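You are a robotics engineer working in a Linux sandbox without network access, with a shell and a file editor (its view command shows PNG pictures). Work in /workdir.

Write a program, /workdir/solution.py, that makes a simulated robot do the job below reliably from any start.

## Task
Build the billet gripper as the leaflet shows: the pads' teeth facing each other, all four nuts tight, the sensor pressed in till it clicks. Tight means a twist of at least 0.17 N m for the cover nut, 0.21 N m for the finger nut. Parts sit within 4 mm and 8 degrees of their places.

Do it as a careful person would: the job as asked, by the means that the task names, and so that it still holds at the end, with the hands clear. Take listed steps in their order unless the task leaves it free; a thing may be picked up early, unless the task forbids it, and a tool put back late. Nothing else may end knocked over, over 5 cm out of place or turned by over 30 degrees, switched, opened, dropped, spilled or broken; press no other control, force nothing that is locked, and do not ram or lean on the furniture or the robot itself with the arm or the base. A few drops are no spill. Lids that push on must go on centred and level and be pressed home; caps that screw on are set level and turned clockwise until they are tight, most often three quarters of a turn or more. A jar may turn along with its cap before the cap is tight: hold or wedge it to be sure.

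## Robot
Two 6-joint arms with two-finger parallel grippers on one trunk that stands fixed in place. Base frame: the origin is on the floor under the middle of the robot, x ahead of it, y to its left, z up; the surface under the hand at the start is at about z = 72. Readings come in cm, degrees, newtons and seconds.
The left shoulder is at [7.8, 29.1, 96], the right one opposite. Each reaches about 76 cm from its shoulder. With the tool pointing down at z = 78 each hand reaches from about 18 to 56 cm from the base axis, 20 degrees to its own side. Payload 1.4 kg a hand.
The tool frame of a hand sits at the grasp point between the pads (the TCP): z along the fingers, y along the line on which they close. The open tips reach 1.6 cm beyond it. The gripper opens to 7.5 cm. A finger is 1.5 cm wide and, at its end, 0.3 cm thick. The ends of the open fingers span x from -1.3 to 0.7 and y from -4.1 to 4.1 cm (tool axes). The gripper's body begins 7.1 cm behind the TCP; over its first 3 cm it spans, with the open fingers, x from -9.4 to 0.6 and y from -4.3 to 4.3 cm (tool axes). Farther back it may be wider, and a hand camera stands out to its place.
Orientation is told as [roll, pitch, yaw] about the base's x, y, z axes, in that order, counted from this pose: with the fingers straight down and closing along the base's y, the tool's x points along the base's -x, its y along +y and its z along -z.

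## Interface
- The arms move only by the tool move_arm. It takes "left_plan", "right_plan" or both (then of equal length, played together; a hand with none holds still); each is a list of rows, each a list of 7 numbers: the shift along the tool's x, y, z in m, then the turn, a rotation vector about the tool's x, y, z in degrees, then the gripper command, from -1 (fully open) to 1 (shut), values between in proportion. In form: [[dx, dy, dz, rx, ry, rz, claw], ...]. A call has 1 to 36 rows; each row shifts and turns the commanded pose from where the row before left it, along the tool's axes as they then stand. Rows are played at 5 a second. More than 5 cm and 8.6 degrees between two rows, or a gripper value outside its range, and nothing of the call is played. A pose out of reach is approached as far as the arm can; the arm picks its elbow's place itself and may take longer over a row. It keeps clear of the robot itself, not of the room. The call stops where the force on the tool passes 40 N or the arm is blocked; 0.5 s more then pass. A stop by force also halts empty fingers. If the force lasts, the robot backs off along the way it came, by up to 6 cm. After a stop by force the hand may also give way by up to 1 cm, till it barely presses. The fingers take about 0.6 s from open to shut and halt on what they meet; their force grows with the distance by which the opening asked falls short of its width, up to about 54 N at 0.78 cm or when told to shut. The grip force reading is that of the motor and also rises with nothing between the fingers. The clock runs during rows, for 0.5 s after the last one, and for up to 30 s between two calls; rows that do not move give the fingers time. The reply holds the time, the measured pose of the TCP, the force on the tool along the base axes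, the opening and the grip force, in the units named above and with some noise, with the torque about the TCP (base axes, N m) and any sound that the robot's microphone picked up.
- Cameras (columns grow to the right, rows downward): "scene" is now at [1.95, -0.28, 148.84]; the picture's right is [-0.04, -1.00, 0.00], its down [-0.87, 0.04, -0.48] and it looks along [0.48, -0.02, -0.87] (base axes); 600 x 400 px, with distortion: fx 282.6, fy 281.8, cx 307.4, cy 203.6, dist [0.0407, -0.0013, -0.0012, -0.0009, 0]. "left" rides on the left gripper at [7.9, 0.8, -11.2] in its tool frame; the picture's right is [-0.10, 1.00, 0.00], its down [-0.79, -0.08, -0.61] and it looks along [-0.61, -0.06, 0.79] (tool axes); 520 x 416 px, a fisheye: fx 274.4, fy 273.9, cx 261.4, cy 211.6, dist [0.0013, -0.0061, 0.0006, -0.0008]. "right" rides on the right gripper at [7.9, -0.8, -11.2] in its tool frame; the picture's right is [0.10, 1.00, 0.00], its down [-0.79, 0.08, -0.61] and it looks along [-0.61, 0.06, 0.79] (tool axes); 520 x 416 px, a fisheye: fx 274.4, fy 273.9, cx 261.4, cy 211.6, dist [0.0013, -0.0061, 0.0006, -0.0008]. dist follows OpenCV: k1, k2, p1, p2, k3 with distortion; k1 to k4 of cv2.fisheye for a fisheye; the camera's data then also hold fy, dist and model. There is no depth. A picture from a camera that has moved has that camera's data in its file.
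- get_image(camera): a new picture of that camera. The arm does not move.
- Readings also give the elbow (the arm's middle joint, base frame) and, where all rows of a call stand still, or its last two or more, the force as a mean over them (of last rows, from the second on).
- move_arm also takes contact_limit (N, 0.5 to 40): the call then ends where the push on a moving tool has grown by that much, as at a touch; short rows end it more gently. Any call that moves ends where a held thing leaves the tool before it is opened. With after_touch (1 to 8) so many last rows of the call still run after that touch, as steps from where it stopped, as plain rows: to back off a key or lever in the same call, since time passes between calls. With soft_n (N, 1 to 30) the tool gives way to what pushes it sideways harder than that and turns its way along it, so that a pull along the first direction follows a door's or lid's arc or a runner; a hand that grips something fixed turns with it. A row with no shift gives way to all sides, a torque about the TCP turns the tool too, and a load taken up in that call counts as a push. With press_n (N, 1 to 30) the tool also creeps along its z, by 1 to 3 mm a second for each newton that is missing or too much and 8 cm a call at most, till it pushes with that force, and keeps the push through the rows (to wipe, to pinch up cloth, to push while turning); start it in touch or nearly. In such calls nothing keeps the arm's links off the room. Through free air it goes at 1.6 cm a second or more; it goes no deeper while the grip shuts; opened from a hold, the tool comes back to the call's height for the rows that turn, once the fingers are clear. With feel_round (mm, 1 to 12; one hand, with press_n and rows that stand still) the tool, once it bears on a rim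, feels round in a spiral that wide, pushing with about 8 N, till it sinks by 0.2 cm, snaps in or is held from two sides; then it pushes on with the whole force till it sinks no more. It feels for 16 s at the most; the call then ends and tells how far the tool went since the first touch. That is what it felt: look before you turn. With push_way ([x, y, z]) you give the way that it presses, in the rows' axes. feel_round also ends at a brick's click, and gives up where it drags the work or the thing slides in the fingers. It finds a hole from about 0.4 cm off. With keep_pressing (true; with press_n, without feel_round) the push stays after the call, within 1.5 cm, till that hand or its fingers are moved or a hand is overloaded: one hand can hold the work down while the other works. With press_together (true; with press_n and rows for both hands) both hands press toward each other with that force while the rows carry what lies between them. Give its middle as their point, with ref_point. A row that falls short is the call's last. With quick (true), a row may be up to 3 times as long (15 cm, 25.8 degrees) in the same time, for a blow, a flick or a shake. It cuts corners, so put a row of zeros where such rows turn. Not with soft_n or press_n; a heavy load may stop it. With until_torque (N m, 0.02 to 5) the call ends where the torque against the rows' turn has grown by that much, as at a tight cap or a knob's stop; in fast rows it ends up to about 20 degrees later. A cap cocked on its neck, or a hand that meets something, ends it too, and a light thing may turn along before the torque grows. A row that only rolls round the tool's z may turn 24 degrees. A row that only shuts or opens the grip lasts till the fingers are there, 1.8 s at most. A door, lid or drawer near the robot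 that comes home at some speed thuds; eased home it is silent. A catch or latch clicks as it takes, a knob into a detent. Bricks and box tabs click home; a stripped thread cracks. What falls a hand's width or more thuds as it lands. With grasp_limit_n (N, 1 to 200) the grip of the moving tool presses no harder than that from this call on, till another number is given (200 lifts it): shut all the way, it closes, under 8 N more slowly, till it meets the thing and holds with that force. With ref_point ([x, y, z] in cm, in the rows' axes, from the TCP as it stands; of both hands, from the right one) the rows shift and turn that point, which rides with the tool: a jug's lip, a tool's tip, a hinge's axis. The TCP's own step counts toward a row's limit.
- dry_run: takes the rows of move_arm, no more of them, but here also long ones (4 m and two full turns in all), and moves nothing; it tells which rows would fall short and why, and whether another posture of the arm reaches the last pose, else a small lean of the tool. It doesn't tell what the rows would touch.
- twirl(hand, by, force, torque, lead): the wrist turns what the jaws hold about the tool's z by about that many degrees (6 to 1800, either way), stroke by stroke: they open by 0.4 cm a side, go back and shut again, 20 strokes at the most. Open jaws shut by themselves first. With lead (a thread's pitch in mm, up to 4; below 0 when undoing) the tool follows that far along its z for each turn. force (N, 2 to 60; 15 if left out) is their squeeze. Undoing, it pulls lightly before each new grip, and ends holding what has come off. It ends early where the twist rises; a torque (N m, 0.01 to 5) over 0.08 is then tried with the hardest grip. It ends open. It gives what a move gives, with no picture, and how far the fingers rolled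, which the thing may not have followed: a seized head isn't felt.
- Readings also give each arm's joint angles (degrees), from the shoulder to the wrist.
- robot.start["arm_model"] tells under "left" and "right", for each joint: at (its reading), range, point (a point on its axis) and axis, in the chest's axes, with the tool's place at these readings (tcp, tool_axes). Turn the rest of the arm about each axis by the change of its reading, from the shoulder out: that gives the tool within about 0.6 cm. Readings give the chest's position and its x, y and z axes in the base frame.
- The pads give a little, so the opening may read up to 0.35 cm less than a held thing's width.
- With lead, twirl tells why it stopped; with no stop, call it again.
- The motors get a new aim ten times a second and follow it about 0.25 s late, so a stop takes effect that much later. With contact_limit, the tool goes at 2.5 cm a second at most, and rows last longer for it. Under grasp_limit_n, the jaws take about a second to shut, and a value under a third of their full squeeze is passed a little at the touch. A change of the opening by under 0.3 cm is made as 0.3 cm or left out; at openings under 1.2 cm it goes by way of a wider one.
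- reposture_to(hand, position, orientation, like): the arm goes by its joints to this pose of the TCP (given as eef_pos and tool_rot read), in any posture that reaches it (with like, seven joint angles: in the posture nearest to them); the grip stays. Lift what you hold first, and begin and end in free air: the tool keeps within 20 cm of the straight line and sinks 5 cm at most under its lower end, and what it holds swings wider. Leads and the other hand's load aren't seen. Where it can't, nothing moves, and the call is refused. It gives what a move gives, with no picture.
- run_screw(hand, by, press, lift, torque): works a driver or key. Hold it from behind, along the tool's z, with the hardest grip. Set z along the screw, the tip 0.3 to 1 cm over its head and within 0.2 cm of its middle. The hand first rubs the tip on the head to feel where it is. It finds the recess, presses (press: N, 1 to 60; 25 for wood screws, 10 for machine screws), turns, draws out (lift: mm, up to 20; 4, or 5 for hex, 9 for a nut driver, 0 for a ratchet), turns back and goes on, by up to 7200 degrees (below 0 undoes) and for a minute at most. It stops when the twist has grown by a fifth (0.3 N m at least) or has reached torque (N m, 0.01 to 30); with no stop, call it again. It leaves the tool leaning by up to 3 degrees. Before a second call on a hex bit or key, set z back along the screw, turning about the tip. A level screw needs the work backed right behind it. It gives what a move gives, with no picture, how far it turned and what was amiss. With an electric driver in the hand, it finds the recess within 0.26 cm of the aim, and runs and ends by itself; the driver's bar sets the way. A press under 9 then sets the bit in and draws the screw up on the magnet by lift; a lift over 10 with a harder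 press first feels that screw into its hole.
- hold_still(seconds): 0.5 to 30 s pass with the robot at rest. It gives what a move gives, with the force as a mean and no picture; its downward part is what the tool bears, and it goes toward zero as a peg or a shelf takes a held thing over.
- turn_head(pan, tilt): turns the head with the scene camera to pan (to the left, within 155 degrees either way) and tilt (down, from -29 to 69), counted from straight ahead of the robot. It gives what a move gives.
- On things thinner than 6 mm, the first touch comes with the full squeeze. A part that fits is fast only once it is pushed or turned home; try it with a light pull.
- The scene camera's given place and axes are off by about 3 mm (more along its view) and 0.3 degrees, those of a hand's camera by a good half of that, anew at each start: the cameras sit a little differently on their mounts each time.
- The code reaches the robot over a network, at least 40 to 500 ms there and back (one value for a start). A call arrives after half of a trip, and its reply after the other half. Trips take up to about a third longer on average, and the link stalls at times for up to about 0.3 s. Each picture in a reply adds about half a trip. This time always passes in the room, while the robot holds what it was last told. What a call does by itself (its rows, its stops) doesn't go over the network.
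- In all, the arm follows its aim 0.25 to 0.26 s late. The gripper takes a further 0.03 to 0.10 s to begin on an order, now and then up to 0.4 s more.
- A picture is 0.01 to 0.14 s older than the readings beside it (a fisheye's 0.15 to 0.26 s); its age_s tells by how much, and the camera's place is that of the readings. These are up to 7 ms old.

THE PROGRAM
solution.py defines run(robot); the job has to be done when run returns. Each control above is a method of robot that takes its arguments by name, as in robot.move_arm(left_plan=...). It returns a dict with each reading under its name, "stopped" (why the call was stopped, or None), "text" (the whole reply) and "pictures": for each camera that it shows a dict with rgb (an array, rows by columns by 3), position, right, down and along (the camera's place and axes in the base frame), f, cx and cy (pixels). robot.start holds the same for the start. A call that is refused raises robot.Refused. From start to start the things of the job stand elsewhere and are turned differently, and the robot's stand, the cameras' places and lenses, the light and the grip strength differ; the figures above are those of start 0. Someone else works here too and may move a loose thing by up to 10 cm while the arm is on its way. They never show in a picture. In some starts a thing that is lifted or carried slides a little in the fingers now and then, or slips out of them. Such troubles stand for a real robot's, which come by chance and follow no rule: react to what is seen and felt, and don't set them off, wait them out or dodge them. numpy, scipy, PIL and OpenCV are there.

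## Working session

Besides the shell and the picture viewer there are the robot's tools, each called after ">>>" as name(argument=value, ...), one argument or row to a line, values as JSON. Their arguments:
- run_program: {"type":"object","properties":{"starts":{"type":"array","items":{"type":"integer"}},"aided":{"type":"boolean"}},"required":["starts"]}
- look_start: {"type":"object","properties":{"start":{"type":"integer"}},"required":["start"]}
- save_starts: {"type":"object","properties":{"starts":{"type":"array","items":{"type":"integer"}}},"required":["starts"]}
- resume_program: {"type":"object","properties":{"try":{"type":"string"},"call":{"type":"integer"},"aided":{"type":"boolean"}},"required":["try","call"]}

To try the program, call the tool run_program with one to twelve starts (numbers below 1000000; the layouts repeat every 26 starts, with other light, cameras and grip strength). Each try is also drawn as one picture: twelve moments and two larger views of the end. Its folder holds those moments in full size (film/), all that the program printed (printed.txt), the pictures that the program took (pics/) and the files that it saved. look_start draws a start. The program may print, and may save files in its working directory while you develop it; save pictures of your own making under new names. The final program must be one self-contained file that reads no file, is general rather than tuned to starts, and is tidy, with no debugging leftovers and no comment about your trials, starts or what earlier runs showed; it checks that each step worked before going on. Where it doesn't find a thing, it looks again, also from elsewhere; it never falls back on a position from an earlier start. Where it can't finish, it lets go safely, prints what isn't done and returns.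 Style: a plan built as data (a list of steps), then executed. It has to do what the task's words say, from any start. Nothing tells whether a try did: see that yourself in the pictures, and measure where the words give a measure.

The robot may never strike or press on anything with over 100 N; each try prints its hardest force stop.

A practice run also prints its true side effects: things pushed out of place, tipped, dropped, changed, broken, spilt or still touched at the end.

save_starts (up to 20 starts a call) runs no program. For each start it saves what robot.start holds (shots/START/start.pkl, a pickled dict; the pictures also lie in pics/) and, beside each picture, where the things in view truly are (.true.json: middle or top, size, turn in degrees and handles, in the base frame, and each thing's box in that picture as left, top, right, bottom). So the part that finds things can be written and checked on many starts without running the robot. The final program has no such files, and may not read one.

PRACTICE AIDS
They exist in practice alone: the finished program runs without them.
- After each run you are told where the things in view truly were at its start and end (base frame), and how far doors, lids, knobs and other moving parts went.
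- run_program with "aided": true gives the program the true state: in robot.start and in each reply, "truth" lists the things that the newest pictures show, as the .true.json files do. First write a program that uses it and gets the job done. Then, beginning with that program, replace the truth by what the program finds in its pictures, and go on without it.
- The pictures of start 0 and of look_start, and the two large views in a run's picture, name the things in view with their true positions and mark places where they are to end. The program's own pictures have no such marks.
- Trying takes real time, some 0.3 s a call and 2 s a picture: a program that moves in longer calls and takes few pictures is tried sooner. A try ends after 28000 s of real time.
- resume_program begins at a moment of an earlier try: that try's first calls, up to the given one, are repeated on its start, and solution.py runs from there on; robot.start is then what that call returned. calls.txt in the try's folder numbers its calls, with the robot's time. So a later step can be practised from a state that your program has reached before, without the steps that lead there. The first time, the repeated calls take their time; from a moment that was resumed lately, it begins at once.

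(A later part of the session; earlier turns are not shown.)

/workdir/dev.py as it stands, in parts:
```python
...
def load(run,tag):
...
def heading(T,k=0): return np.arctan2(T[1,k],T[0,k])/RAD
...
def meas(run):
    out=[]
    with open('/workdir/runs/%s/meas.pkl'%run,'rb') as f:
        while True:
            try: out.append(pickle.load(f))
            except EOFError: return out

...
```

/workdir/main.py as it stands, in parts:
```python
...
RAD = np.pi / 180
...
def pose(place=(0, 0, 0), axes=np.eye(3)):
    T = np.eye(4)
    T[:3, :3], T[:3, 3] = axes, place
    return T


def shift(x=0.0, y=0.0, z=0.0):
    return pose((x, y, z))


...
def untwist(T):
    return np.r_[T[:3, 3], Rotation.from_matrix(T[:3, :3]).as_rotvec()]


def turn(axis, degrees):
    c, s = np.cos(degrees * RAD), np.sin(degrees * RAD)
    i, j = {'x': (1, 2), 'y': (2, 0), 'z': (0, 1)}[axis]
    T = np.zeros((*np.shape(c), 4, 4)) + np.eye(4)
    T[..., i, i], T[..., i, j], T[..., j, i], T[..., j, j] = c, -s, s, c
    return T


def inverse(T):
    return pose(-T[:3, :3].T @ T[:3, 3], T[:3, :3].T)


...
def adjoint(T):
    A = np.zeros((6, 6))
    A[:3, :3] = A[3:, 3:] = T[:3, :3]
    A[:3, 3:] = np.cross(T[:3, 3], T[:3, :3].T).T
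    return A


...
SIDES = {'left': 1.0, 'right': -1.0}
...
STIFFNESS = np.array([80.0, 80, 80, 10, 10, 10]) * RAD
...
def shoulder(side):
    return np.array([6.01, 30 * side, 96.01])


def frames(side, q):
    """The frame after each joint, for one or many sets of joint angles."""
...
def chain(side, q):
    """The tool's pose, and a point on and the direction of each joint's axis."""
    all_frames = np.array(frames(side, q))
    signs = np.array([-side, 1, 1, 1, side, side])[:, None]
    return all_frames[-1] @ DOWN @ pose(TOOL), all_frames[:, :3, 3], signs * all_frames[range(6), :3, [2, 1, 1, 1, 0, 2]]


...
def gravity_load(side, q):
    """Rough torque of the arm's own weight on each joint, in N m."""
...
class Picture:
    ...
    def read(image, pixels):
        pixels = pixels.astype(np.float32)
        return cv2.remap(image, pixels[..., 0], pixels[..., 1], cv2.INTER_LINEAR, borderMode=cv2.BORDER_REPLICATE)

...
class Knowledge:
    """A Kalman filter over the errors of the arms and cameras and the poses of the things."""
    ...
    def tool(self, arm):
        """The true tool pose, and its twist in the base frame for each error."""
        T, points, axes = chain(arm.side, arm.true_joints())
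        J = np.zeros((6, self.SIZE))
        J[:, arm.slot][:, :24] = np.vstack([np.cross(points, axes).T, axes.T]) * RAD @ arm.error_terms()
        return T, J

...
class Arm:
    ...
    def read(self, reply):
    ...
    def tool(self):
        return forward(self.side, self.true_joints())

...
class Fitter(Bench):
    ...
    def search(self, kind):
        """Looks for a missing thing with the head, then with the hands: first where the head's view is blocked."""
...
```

```bash
cd /workdir; cat > a12.py <<'E'
from dev import *
import glob
from scipy.optimize import minimize
H=pickle.load(open('H.pkl','rb'))
sets=[]
for r in sorted(glob.glob('runs/04[56]_start*')):
    i=int(r.split('start')[1]); M=meas(r[5:])
    for name,side in SIDES.items():
        rows=[]; last=[]
        for m in M:
            if m['arm']!=name or m['kind']!='housing' or m['quality']<.62: continue
            try: R=np.linalg.inv(m['told'])
            except: continue
            if np.sqrt(np.diag(R)[3:]).max()/RAD>.25: continue
            if last and min(np.abs(m['q']-l).max() for l in last)<6: continue
            last.append(m['q']); rows.append(m)
        if len(rows)<5: continue
        sets.append((r,name,side,H[i],rows[:30]))
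pickle.dump(sets,open('sets.pkl','wb')); print([(s[0][-7:],s[1][0],len(s[4])) for s in sets]); print(H[15],H[25])
E
python a12.py
```

```text
[('_start1', 'l', 26), ('_start1', 'r', 26), ('_start3', 'l', 27), ('_start3', 'r', 20), ('_start5', 'l', 30), ('_start5', 'r', 15), ('_start7', 'l', 23), ('_start7', 'r', 30), ('_start8', 'l', 30), ('_start8', 'r', 17), ('_start9', 'l', 30), ('_start9', 'r', 23), ('start12', 'l', 28), ('start12', 'r', 19), ('start13', 'l', 30), ('start13', 'r', 22), ('start14', 'l', 30), ('start14', 'r', 23), ('start15', 'l', 27), ('start15', 'r', 13), ('start16', 'l', 9), ('start16', 'r', 30), ('start17', 'l', 30), ('start17', 'r', 27), ('start18', 'l', 11), ('start18', 'r', 18), ('start19', 'l', 30), ('start19', 'r', 17), ('start20', 'l', 28), ('start20', 'r', 29), ('start21', 'l', 21), ('start21', 'r', 27), ('start23', 'l', 13), ('start23', 'r', 13), ('start25', 'l', 8), ('start25', 'r', 12)]
[[ 1.    0.01 -0.   51.28]
 [-0.01  1.   -0.   14.63]
 [ 0.    0.    1.   72.  ]
 [ 0.    0.    0.    1.  ]] [[ 0.71  0.71 -0.   49.66]
 [-0.71  0.71  0.   -8.27]
 [ 0.    0.    1.   72.  ]
 [ 0.    0.    0.    1.  ]]/workdir/a12.py:14: RuntimeWarning: invalid value encountered in sqrt
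  if np.sqrt(np.diag(R)[3:]).max()/RAD>.25: continue
```

```bash
cd /workdir; cat > a13.py <<'E'
from dev import *
import re
from scipy.optimize import minimize
sets=pickle.load(open('sets.pkl','rb')); D=[]
for r,name,side,h,rows in sets:
    m=re.search(r'TRUE wedge piston \[([-\d.]+), ([-\d.]+), 78',open(r+'/log.txt').read())
    if not m: continue
    h=shift(float(m[1]),float(m[2]),72)@turn('z',round(heading(h)/45)*45)
    Y=[];G={};R=[];Q=[]
    for m in rows:
        q=m['q']; lag=m['cmd']-q; tool,pts,ax=chain(side,q); C=tool@m['mount']; Ct=h@inverse(m['T'])
        A=adjoint(inverse(C)); J=A@np.vstack([np.cross(pts,ax).T,ax.T])*RAD
        load=gravity_load(side,q)-STIFFNESS*lag
        Y.append(untwist(inverse(C)@Ct)); Q.append(q)
        B=adjoint(m['T']); S=B@np.linalg.inv(m['told']+np.eye(6)*1e-3)@B.T; R.append(S)
        F=frames(side,q)
        g=dict(off=J,sag=J*load,play=J*np.tanh(lag/.2),mountT=np.eye(6)[:,:3],mountR=np.eye(6)[:,3:]*RAD,
          toolT=adjoint(inverse(m['mount']))[:,:3],toolR=adjoint(inverse(m['mount']))[:,3:]*RAD,
          baseT=A[:,:3],baseR=(A@adjoint(pose(shoulder(side))))[:,3:5]*RAD,scale=J*(q-[0,20,80,70,90,0])/100,
          link=np.c_[A[:,:3]@F[1][:3,2],A[:,:3]@F[2][:3,2],A[:,:3]@F[3][:3,2]],
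          sin=np.c_[J*np.sin(q*RAD),J*np.cos(q*RAD)],
          tilt=np.hstack([(A@adjoint(F[k]))[:,[3+a for a in ax_]] for k,ax_ in ((1,(0,2)),(2,(0,2)),(3,(0,2)),(4,(1,2)))])*RAD,
          hous=(A@adjoint(h))*[.04,.04,.02,0,0,0])
        for k in g: G.setdefault(k,[]).append(g[k])
    D.append(dict(r=r,name=name,side=side,Y=np.concatenate(Y),G={k:np.vstack(v) for k,v in G.items()},R=R,J=G['off'],Q=np.array(Q)))
from scipy.linalg import block_diag,cho_factor,cho_solve
for d in D:
    d['R']=block_diag(*d['R']); d['Rb']=block_diag(*[np.diag([1,1,4,0,0,0])]*len(d['J']))
    d['W']=[block_diag(*[np.outer(J[:,k],J[:,k]) for J in d['J']]) for k in range(6)]
    d['Y']=d['Y']-d['G']['sag']@Knowledge.ARM_MEANS[1]-d['G']['play']@Knowledge.ARM_MEANS[2]
P0=dict(off=[.6,.8,1,2,2,2],sag=[.001,.03,.03,.15,.2,.05],play=[.06,.02,.02,.03,.03,.03],mountT=[.13,.13,.35],mountR=[.17],hous=[1])
def comps(d,keys):
    out=[]
    for k,s in keys.items():
        G=d['G'][k]
        out+= [G@G.T] if len(s)==1 else [np.outer(G[:,j],G[:,j]) for j in range(len(s))]
    return out+d['W']+[d['R'],d['Rb']]
def fit(keys,show=True):
    s0=np.log(np.r_[np.concatenate(list(keys.values())),[.085,.045,.055,.08,.095,.06],1,.02])
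    Cs=[np.array(comps(d,keys)) for d in D]
    def f(s):
        v=np.exp(2*s); L=0; g=np.zeros(len(s))
        for d,C in zip(D,Cs):
            K=np.tensordot(v,C,1); Ki=np.linalg.inv(K); a=Ki@d['Y']; L+=.5*a@d['Y']+.5*np.linalg.slogdet(K)[1]
            g+=v*(C.reshape(len(v),-1)@(Ki-np.outer(a,a)).ravel())
        return L,g
    r=minimize(f,s0,jac=True,method='L-BFGS-B',bounds=[(-8,3)]*len(s0),options=dict(maxiter=40)); s=np.exp(r.x); i=0; o={}
    for k,v in keys.items(): o[k]=s[i:i+len(v)]; i+=len(v)
    print('L %.0f'%r.fun,*['%s %s'%(k,v.round(3)) for k,v in o.items()],'white',s[i:].round(3),flush=True); return o,s[i:]
if __name__=='__main__':
    np.set_printoptions(precision=3,suppress=True,linewidth=200)
    fit(P0)
    for add in (dict(toolT=[.3]*3,toolR=[1]*3),dict(baseT=[.3]*3,baseR=[.2]),dict(scale=[.5]*6),dict(link=[.1]*3),dict(sin=[.3]),dict(tilt=[.2]*8)):
        print(list(add)); fit({**P0,**add})
E
time python a13.py
```

```text
L -17543 off [0.534 0.561 0.521 2.49  1.499 1.832] sag [0.001 0.001 0.016 0.129 0.085 0.05 ] play [0.013 0.014 0.043 0.015 0.015 0.016] mountT [0.131 0.099 0.225] mountR [0.133] hous [15.287] white [0.088 0.103 0.032 0.131 0.127 0.096 0.    0.037]
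['toolT', 'toolR']
L -17548 off [0.53  0.553 0.513 2.485 1.52  1.398] sag [0.001 0.003 0.018 0.13  0.117 0.051] play [0.023 0.015 0.032 0.02  0.014 0.019] mountT [0.075 0.062 0.206] mountR [0.132] hous [15.426] toolT [0.054 0.067 0.104] toolR [0.032 0.042 1.175] white [0.088 0.103 0.032 0.13  0.126 0.096 0.    0.037]
['baseT', 'baseR']
L -18215 off [0.535 0.347 0.493 2.495 1.529 1.821] sag [0.001 0.    0.017 0.107 0.239 0.058] play [0.019 0.011 0.011 0.028 0.006 0.024] mountT [0.136 0.098 0.222] mountR [0.124] hous [1.318] baseT [0.908 0.249 0.265] baseR [0.424] white [0.082 0.006 0.112 0.088 0.076 0.041 0.467 0.026]
['scale']
L -17555 off [0.52  0.541 0.529 2.528 1.578 1.848] sag [0.001 0.002 0.019 0.127 0.088 0.052] play [0.014 0.016 0.036 0.019 0.014 0.013] mountT [0.128 0.098 0.226] mountR [0.137] hous [15.008] scale [0.15  0.054 0.143 0.022 0.035 0.008] white [0.086 0.104 0.012 0.13  0.127 0.098 0.    0.036]
['link']
L -17559 off [0.542 0.556 0.498 2.508 1.507 1.822] sag [0.001 0.005 0.023 0.127 0.114 0.049] play [0.022 0.015 0.025 0.02  0.015 0.02 ] mountT [0.129 0.106 0.223] mountR [0.137] hous [15.531] link [0.024 0.057 0.062] white [0.086 0.104 0.028 0.13  0.127 0.095 0.    0.036]
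['sin']
L -17615 off [0.518 0.556 0.508 2.521 1.497 1.837] sag [0.001 0.    0.013 0.148 0.03  0.049] play [0.005 0.014 0.027 0.02  0.011 0.006] mountT [0.133 0.1   0.217] mountR [0.134] hous [15.437] sin [0.1] white [0.085 0.105 0.008 0.128 0.125 0.086 0.    0.035]
['tilt']
L -17779 off [0.557 0.557 0.518 2.507 1.572 1.794] sag [0.001 0.002 0.014 0.126 0.15  0.047] play [0.017 0.015 0.037 0.018 0.013 0.017] mountT [0.132 0.096 0.22 ] mountR [0.132] hous [14.961] tilt [0.12  0.119 0.094 0.153 0.391 0.04  0.096 0.216] white [0.084 0.087 0.095 0.118 0.125 0.06  0.    0.034]
real	0m29.449s
user	0m56.177s
sys	0m0.484s
```

```bash
cd /workdir; cat > a14.py <<'E'
from a13 import *
np.set_printoptions(precision=2,suppress=True,linewidth=220,floatmode='fixed',sign=' ')
P={**P0,**dict(baseT=[.9,.3,.3],baseR=[.4,.4])}
o,w=fit(P)
X=[]
for d in D:
    v=np.r_[np.concatenate(list(o.values())),w]**2; K=np.tensordot(v,np.array(comps(d,o)),1); a=np.linalg.solve(K,d['Y'])
    e={k:(o[k]**2)*(d['G'][k].T@a) for k in o}
    print(d['r'][-7:],d['name'][0],'off',e['off'],'T',e['baseT'],'R',e['baseR'],'sag',e['sag'][2:5],'m',e['mountT'], '%.2f'%(a@d['Y']/len(a)))
    X.append(np.r_[e['off'],e['baseT']*[1,d['side'],1],e['baseR']*[d['side'],1]])
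X=np.array(X); print(X.mean(0)); print(X.std(0)); print(np.corrcoef(X.T))
for add in (dict(toolT=[.1]*3,toolR=[.3]*3),dict(scale=[.2]*6),dict(link=[.1]*3),dict(sin=[.1]),dict(tilt=[.1]*8)):
        print(list(add)); fit({**P,**add})
E
time python a14.py
```

```text
L -18240 off [ 0.53  0.32  0.49  2.50  1.52  1.82] sag [ 0.00  0.00  0.02  0.11  0.26  0.06] play [ 0.02  0.01  0.01  0.03  0.01  0.02] mountT [ 0.14  0.10  0.22] mountR [ 0.13] hous [ 1.00] baseT [ 0.91  0.25  0.27] baseR [ 0.14  0.60] white [ 0.08  0.01  0.11  0.09  0.07  0.04  0.47  0.03]
_start1 l off [-0.52  0.23  0.26 -1.12 -1.33 -0.86] T [-0.27  0.13 -0.04] R [ 0.05 -0.94] sag [-0.00  0.04  0.40] m [ 0.09 -0.02 -0.28] 0.70
_start1 r off [-0.04  0.17 -0.26 -0.32  0.06  0.07] T [-0.13  0.09 -0.13] R [-0.07 -0.55] sag [-0.01  0.09  0.24] m [ 0.16 -0.03  0.09] 0.60
_start3 l off [ 0.02  0.88 -0.52  4.10  0.31 -0.60] T [ 1.33 -0.04 -0.49] R [ 0.11 -1.29] sag [ 0.00  0.05  0.37] m [ 0.00 -0.17  0.21] 1.59
_start3 r off [-0.29 -0.21 -0.10  1.00 -0.89  1.02] T [ 0.41 -0.24 -0.30] R [-0.13 -0.42] sag [ 0.00  0.02  0.25] m [ 0.14 -0.06 -0.17] 0.70
_start5 l off [-0.26  0.38  0.19  2.09 -1.44  0.83] T [ 0.92  0.27 -0.15] R [ 0.24 -0.84] sag [-0.00  0.04  0.10] m [-0.09  0.09  0.07] 0.80
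_start5 r off [-0.54  0.18 -0.02  1.55 -1.84 -1.24] T [ 0.58 -0.26 -0.37] R [-0.07 -0.64] sag [-0.00  0.03  0.17] m [ 0.31 -0.04  0.18] 0.82
_start7 l off [-0.18 -0.21  0.11  0.58 -0.21  0.87] T [ 0.30  0.04 -0.16] R [ 0.17 -0.44] sag [-0.00  0.03  0.27] m [-0.23 -0.04 -0.36] 0.89
_start7 r off [-0.10 -0.21 -0.49 -2.33 -0.13 -1.71] T [-1.29 -0.11 -0.13] R [-0.02 -0.31] sag [-0.01 -0.01  0.22] m [ 0.02  0.07 -0.40] 1.48
_start8 l off [ 0.78 -0.10  0.59 -0.89  2.82 -0.24] T [-0.20 -0.35 -0.07] R [ 0.06 -0.78] sag [ 0.00  0.04  0.17] m [-0.17  0.07  0.12] 0.56
_start8 r off [-0.58 -0.37  0.41 -1.73 -2.17 -0.55] T [-0.49 -0.32  0.13] R [-0.09 -0.38] sag [ 0.00  0.08  0.00] m [-0.00 -0.13 -0.17] 0.78
_start9 l off [-1.09  0.23  0.18  1.25 -3.52 -1.03] T [ 0.60  0.41 -0.06] R [ 0.09 -0.57] sag [-0.00 -0.04  0.39] m [ 0.04 -0.02  0.22] 0.72
_start9 r off [-0.21  0.12 -0.10  1.45 -0.06 -2.79] T [ 0.71  0.24 -0.18] R [-0.05 -0.54] sag [-0.01  0.09  0.33] m [ 0.21  0.09  0.08] 1.38
start12 l off [-0.62  0.06 -0.17  1.40 -1.71  0.40] T [ 0.42  0.15 -0.15] R [ 0.16 -0.47] sag [-0.01  0.19  0.10] m [ 0.01  0.08 -0.21] 0.73
start12 r off [ 0.56  0.13 -0.15 -0.19  2.20 -1.37] T [-0.12  0.25 -0.14] R [-0.08 -0.75] sag [-0.00  0.10  0.17] m [ 0.20 -0.10  0.17] 0.68
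start13 l off [-0.13 -0.38  0.14 -0.51 -0.27 -2.56] T [-0.01 -0.23 -0.12] R [ 0.13 -0.27] sag [-0.01  0.12  0.18] m [ 0.06  0.02 -0.49] 0.60
start13 r off [ 0.59  0.22 -0.76  2.19  1.64 -0.67] T [ 0.69 -0.09 -0.48] R [-0.07 -0.51] sag [-0.01  0.08  0.06] m [ 0.16 -0.04  0.30] 0.77
start14 l off [-0.42 -0.08  0.10 -3.52 -1.40  0.24] T [-1.44  0.22  0.07] R [ 0.15 -0.67] sag [-0.01  0.12  0.34] m [ 0.08  0.07  0.36] 0.92
start14 r off [ 0.54 -0.03  0.12 -0.37  1.60  0.71] T [ 0.03  0.07 -0.05] R [ 0.08 -0.56] sag [ 0.00  0.06  0.24] m [-0.01 -0.04 -0.24] 0.58
start15 l off [ 0.48  0.26 -0.50 -3.87  0.61  3.84] T [-1.94  0.50  0.10] R [-0.21 -0.65] sag [-0.01  0.11  0.35] m [ 0.08 -0.11  0.01] 1.25
start15 r off [-0.58 -0.14  0.07 -0.60 -1.27 -0.51] T [-0.30 -0.03 -0.07] R [-0.08 -0.39] sag [-0.00  0.00  0.16] m [ 0.08  0.01  0.11] 0.41
start16 l off [ 0.06  0.01 -0.10 -1.18  0.57 -1.73] T [-0.50 -0.26 -0.17] R [-0.07 -0.55] sag [-0.00 -0.01  0.00] m [ 0.04 -0.03  0.21] 0.36
start16 r off [-0.23 -0.43  0.07 -1.18 -1.31  1.65] T [-0.42 -0.39 -0.20] R [-0.01 -0.46] sag [ 0.00  0.19  0.17] m [ 0.15  0.07  0.09] 0.79
start17 l off [-0.94  0.18 -0.38  2.77 -2.00  2.92] T [ 1.01  0.13 -0.42] R [ 0.17 -0.49] sag [ 0.00  0.14  0.02] m [ 0.07 -0.10 -0.15] 0.64
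start17 r off [-0.37  0.03 -0.29  3.17 -0.71 -0.70] T [ 1.17 -0.23 -0.38] R [-0.02 -0.55] sag [-0.00  0.02  0.21] m [ 0.09  0.05 -0.01] 0.63
start18 l off [-0.93  0.46 -0.88  5.60 -2.70 -2.86] T [ 1.84  0.47 -0.31] R [-0.16 -0.40] sag [-0.00 -0.02  0.12] m [-0.18 -0.09  0.23] 2.05
start18 r off [-0.02 -0.49  0.43 -0.71  0.06 -1.60] T [ 0.06  0.06 -0.14] R [ 0.02 -0.40] sag [ 0.00 -0.01  0.07] m [ 0.20  0.05 -0.11] 0.52
start19 l off [-0.15 -0.16  0.54 -1.27 -0.58  3.92] T [-0.18  0.29  0.05] R [ 0.14 -0.54] sag [ 0.00  0.07  0.19] m [ 0.06  0.00 -0.12] 0.53
start19 r off [-0.71  0.62 -1.48  5.87 -1.27 -0.27] T [ 1.57 -0.46 -0.35] R [ 0.13 -0.02] sag [ 0.04 -0.12  0.26] m [-0.03 -0.12  0.17] 8.33
start20 l off [-0.71 -0.01 -0.07  0.43 -2.14 -0.58] T [ 0.09  0.24 -0.23] R [ 0.10 -0.60] sag [-0.01  0.12  0.16] m [ 0.08 -0.05  0.24] 0.69
start20 r off [-0.26 -0.18 -0.21 -3.01 -0.14  3.08] T [-1.47 -0.03 -0.25] R [-0.06 -0.64] sag [ 0.03 -0.07  0.05] m [-0.07  0.11 -0.19] 1.31
start21 l off [-0.54  0.16  0.18  1.14 -1.00 -1.48] T [ 0.57 -0.15 -0.14] R [ 0.07 -0.68] sag [-0.01  0.05  0.23] m [-0.21 -0.00 -0.29] 0.84
start21 r off [-0.26 -0.01 -0.28  2.61 -0.67 -0.66] T [ 1.02 -0.22 -0.37] R [-0.05 -0.51] sag [-0.01  0.05  0.03] m [ 0.17  0.17  0.30] 0.63
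start23 l off [-0.46 -0.21  0.08  1.32 -1.22  2.15] T [ 0.65  0.11 -0.30] R [ 0.02 -0.47] sag [-0.00  0.05  0.20] m [ 0.17 -0.07  0.04] 0.65
start23 r off [ 0.62 -0.15 -0.41  3.87  1.86  2.55] T [ 1.42 -0.19 -0.60] R [-0.19 -0.45] sag [ 0.00 -0.03  0.36] m [-0.01 -0.11 -0.19] 0.94
start25 l off [ 0.88 -0.08 -0.68  5.02  2.14 -3.48] T [ 1.43  0.07 -0.27] R [-0.04  0.03] sag [-0.01 -0.03 -0.17] m [ 0.02 -0.23  0.09] 1.39
start25 r off [ 0.63 -0.47  1.17 -1.33  1.54 -0.58] T [-0.06  0.21 -0.06] R [-0.26 -0.86] sag [ 0.01  0.03  0.22] m [ 0.16  0.04 -0.23] 1.02
[-0.17  0.01 -0.09  0.65 -0.40 -0.11  0.22  0.10 -0.19  0.06 -0.54]
[ 0.51  0.29  0.46  2.41  1.47  1.81  0.88  0.22  0.17  0.10  0.23]
[[ 1.00 -0.21  0.10 -0.15  0.96  0.01 -0.15 -0.48 -0.00 -0.04 -0.09]
 [-0.21  1.00 -0.59  0.53 -0.17 -0.10  0.43  0.22 -0.33 -0.25 -0.33]
 [ 0.10 -0.59  1.00 -0.58  0.04  0.09 -0.37 -0.38  0.57  0.52 -0.40]
 [-0.15  0.53 -0.58  1.00 -0.09 -0.29  0.97  0.20 -0.75 -0.08  0.24]
 [ 0.96 -0.17  0.04 -0.09  1.00 -0.03 -0.10 -0.61 -0.08 -0.05 -0.09]
 [ 0.01 -0.10  0.09 -0.29 -0.03  1.00 -0.30  0.34  0.04  0.16 -0.16]
 [-0.15  0.43 -0.37  0.97 -0.10 -0.30  1.00  0.11 -0.70  0.06  0.16]
 [-0.48  0.22 -0.38  0.20 -0.61  0.34  0.11  1.00 -0.07 -0.24  0.25]
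 [-0.00 -0.33  0.57 -0.75 -0.08  0.04 -0.70 -0.07  1.00 -0.05 -0.07]
 [-0.04 -0.25  0.52 -0.08 -0.05  0.16  0.06 -0.24 -0.05  1.00 -0.33]
 [-0.09 -0.33 -0.40  0.24 -0.09 -0.16  0.16  0.25 -0.07 -0.33  1.00]]
['toolT', 'toolR']
L -18243 off [ 0.54  0.32  0.49  2.46  1.55  1.42] sag [ 0.00  0.00  0.02  0.11  0.26  0.06] play [ 0.01  0.01  0.01  0.03  0.01  0.02] mountT [ 0.06  0.07  0.20] mountR [ 0.12] hous [ 1.01] baseT [ 0.91  0.25  0.27] baseR [ 0.13  0.59] toolT [ 0.04  0.09  0.10] toolR [ 0.03  0.04  1.13] white [ 0.08  0.00  0.11  0.09  0.07  0.04  0.47  0.03]
['scale']
L -18272 off [ 0.53  0.35  0.51  2.49  1.53  1.83] sag [ 0.00  0.00  0.01  0.11  0.21  0.06] play [ 0.02  0.01  0.01  0.03  0.01  0.02] mountT [ 0.14  0.10  0.22] mountR [ 0.12] hous [ 1.01] baseT [ 0.91  0.26  0.26] baseR [ 0.14  0.61] scale [ 0.23  0.02  0.10  0.02  0.20  0.06] white [ 0.08  0.01  0.11  0.09  0.07  0.04  0.48  0.02]
['link']
L -18261 off [ 0.53  0.30  0.45  2.50  1.53  1.82] sag [ 0.00  0.00  0.01  0.10  0.25  0.06] play [ 0.02  0.01  0.01  0.03  0.01  0.03] mountT [ 0.14  0.10  0.22] mountR [ 0.12] hous [ 1.00] baseT [ 0.92  0.24  0.30] baseR [ 0.14  0.59] link [ 0.02  0.07  0.07] white [ 0.08  0.01  0.11  0.09  0.07  0.04  0.47  0.03]
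['sin']
L -18270 off [ 0.53  0.32  0.48  2.49  1.52  1.82] sag [ 0.00  0.00  0.01  0.11  0.23  0.05] play [ 0.02  0.01  0.01  0.03  0.01  0.02] mountT [ 0.14  0.10  0.22] mountR [ 0.13] hous [ 1.00] baseT [ 0.91  0.25  0.27] baseR [ 0.14  0.60] sin [ 0.07] white [ 0.08  0.01  0.11  0.09  0.08  0.04  0.46  0.03]
['tilt']
L -18261 off [ 0.53  0.33  0.50  2.49  1.75  1.82] sag [ 0.00  0.00  0.01  0.11  0.25  0.05] play [ 0.01  0.01  0.01  0.02  0.01  0.02] mountT [ 0.13  0.09  0.22] mountR [ 0.12] hous [ 1.00] baseT [ 0.89  0.24  0.27] baseR [ 0.14  0.59] tilt [ 0.01  0.05  0.02  0.02  0.67  0.07  0.05  0.10] white [ 0.08  0.01  0.11  0.09  0.07  0.04  0.46  0.03]
real	0m25.154s
user	0m48.049s
sys	0m0.540s
```

```bash
cd /workdir; cat > a15.py <<'E'
from a13 import *
np.set_printoptions(precision=3,suppress=True,linewidth=220,floatmode='fixed',sign=' ')
D=[d for d in D if not (d['r'].endswith('t19') and d['name']=='right')]
w=np.array([.08,.04,.08,.09,.07,.04,.5,.028])**2
for d in D:
    G=d['G']; s=d['side']
    d['A']=np.hstack([G['off'],G['baseT']*[1,s,1],G['baseR']*[s,1],G['sag'],G['play']])
    M=np.hstack([G['mountT']*[.13,.1,.23],G['mountR']*.13,G['hous']])
    N=np.tensordot(w,np.array(d['W']+[d['R'],d['Rb']]),1)+M@M.T
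    Ni=np.linalg.inv(N); d['I']=d['A'].T@Ni@d['A']; d['b']=d['A'].T@Ni@d['Y']
mu=np.zeros(23); S=np.diag(np.r_[.6,.4,.5,2.5,1.5,1.8,.9,.3,.3,.15,.3, .001,.02,.02,.1,.15,.05, .02,.02,.02,.02,.02,.02]**2)
for it in range(300):
    Si=np.linalg.inv(S); X=[];C=0
    for d in D:
        c=np.linalg.inv(Si+d['I']); X.append(c@(Si@mu+d['b'])); C=C+c
    X=np.array(X); mu=X.mean(0); S=(np.cov(X.T,bias=True)+C/len(D)); 
    S[11:,:11]=0;S[:11,11:]=0; S[11:,11:]=np.diag(np.diag(S)[11:])
print('mu',mu[:11],mu[11:17]+Knowledge.ARM_MEANS[1],mu[17:]+Knowledge.ARM_MEANS[2]); print('sd',np.sqrt(np.diag(S)))
S=S[:11,:11]; k=[3,4,5]; B=S[:,k]@np.linalg.inv(S[np.ix_(k,k)]); print(B.T); Rr=S-B@S[k]; sd=np.sqrt(np.abs(np.diag(Rr))); print('res',sd); print('mu0',mu[:11]-B@mu[k])
o=[0,1,2,6,7,8,9,10]; print((Rr/np.outer(sd+1e-9,sd+1e-9))[np.ix_(o,o)]); print(np.corrcoef(X[:,3:6].T))
E
time python a15.py
```

```text
mu [-0.139 -0.023 -0.073  0.497 -0.392 -0.082  0.195  0.101 -0.217  0.068 -0.586] [ 0.000  0.046  0.025  0.308  0.481  0.125] [-0.155  0.011  0.010  0.008  0.006 -0.015]
sd [ 0.496  0.315  0.460  2.284  1.488  1.839  0.859  0.225  0.174  0.122  0.190  0.001  0.001  0.009  0.059  0.021  0.030  0.005  0.002  0.002  0.004  0.004  0.004]
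[[-0.002  0.078 -0.108  1.000  0.000 -0.000  0.362  0.022 -0.068 -0.007 -0.011]
 [ 0.323 -0.006 -0.015 -0.000  1.000  0.000 -0.017 -0.091 -0.019 -0.016 -0.019]
 [ 0.008  0.005 -0.008  0.000  0.000  1.000 -0.006  0.051 -0.018  0.012 -0.015]]
res [ 0.123  0.260  0.390  0.000  0.000  0.000  0.210  0.149  0.088  0.116  0.186]
mu0 [-0.011 -0.064 -0.026  0.000  0.000  0.000  0.008  0.059 -0.192  0.066 -0.589]
[[ 1.000  0.014 -0.037 -0.147  0.770  0.322 -0.241  0.102]
 [ 0.014  1.000 -0.522 -0.576  0.182  0.167 -0.391 -0.649]
 [-0.037 -0.522  1.000  0.938 -0.506  0.448  0.708 -0.176]
 [-0.147 -0.576  0.938  1.000 -0.572  0.353  0.661 -0.043]
 [ 0.770  0.182 -0.506 -0.572  1.000 -0.033 -0.628  0.180]
 [ 0.322  0.167  0.448  0.353 -0.033  1.000 -0.017 -0.173]
 [-0.241 -0.391  0.708  0.661 -0.628 -0.017  1.000 -0.220]
 [ 0.102 -0.649 -0.176 -0.043  0.180 -0.173 -0.220  1.000]]
[[ 1.000 -0.064 -0.303]
 [-0.064  1.000 -0.032]
 [-0.303 -0.032  1.000]]
real	0m1.604s
user	0m1.745s
sys	0m0.124s
```

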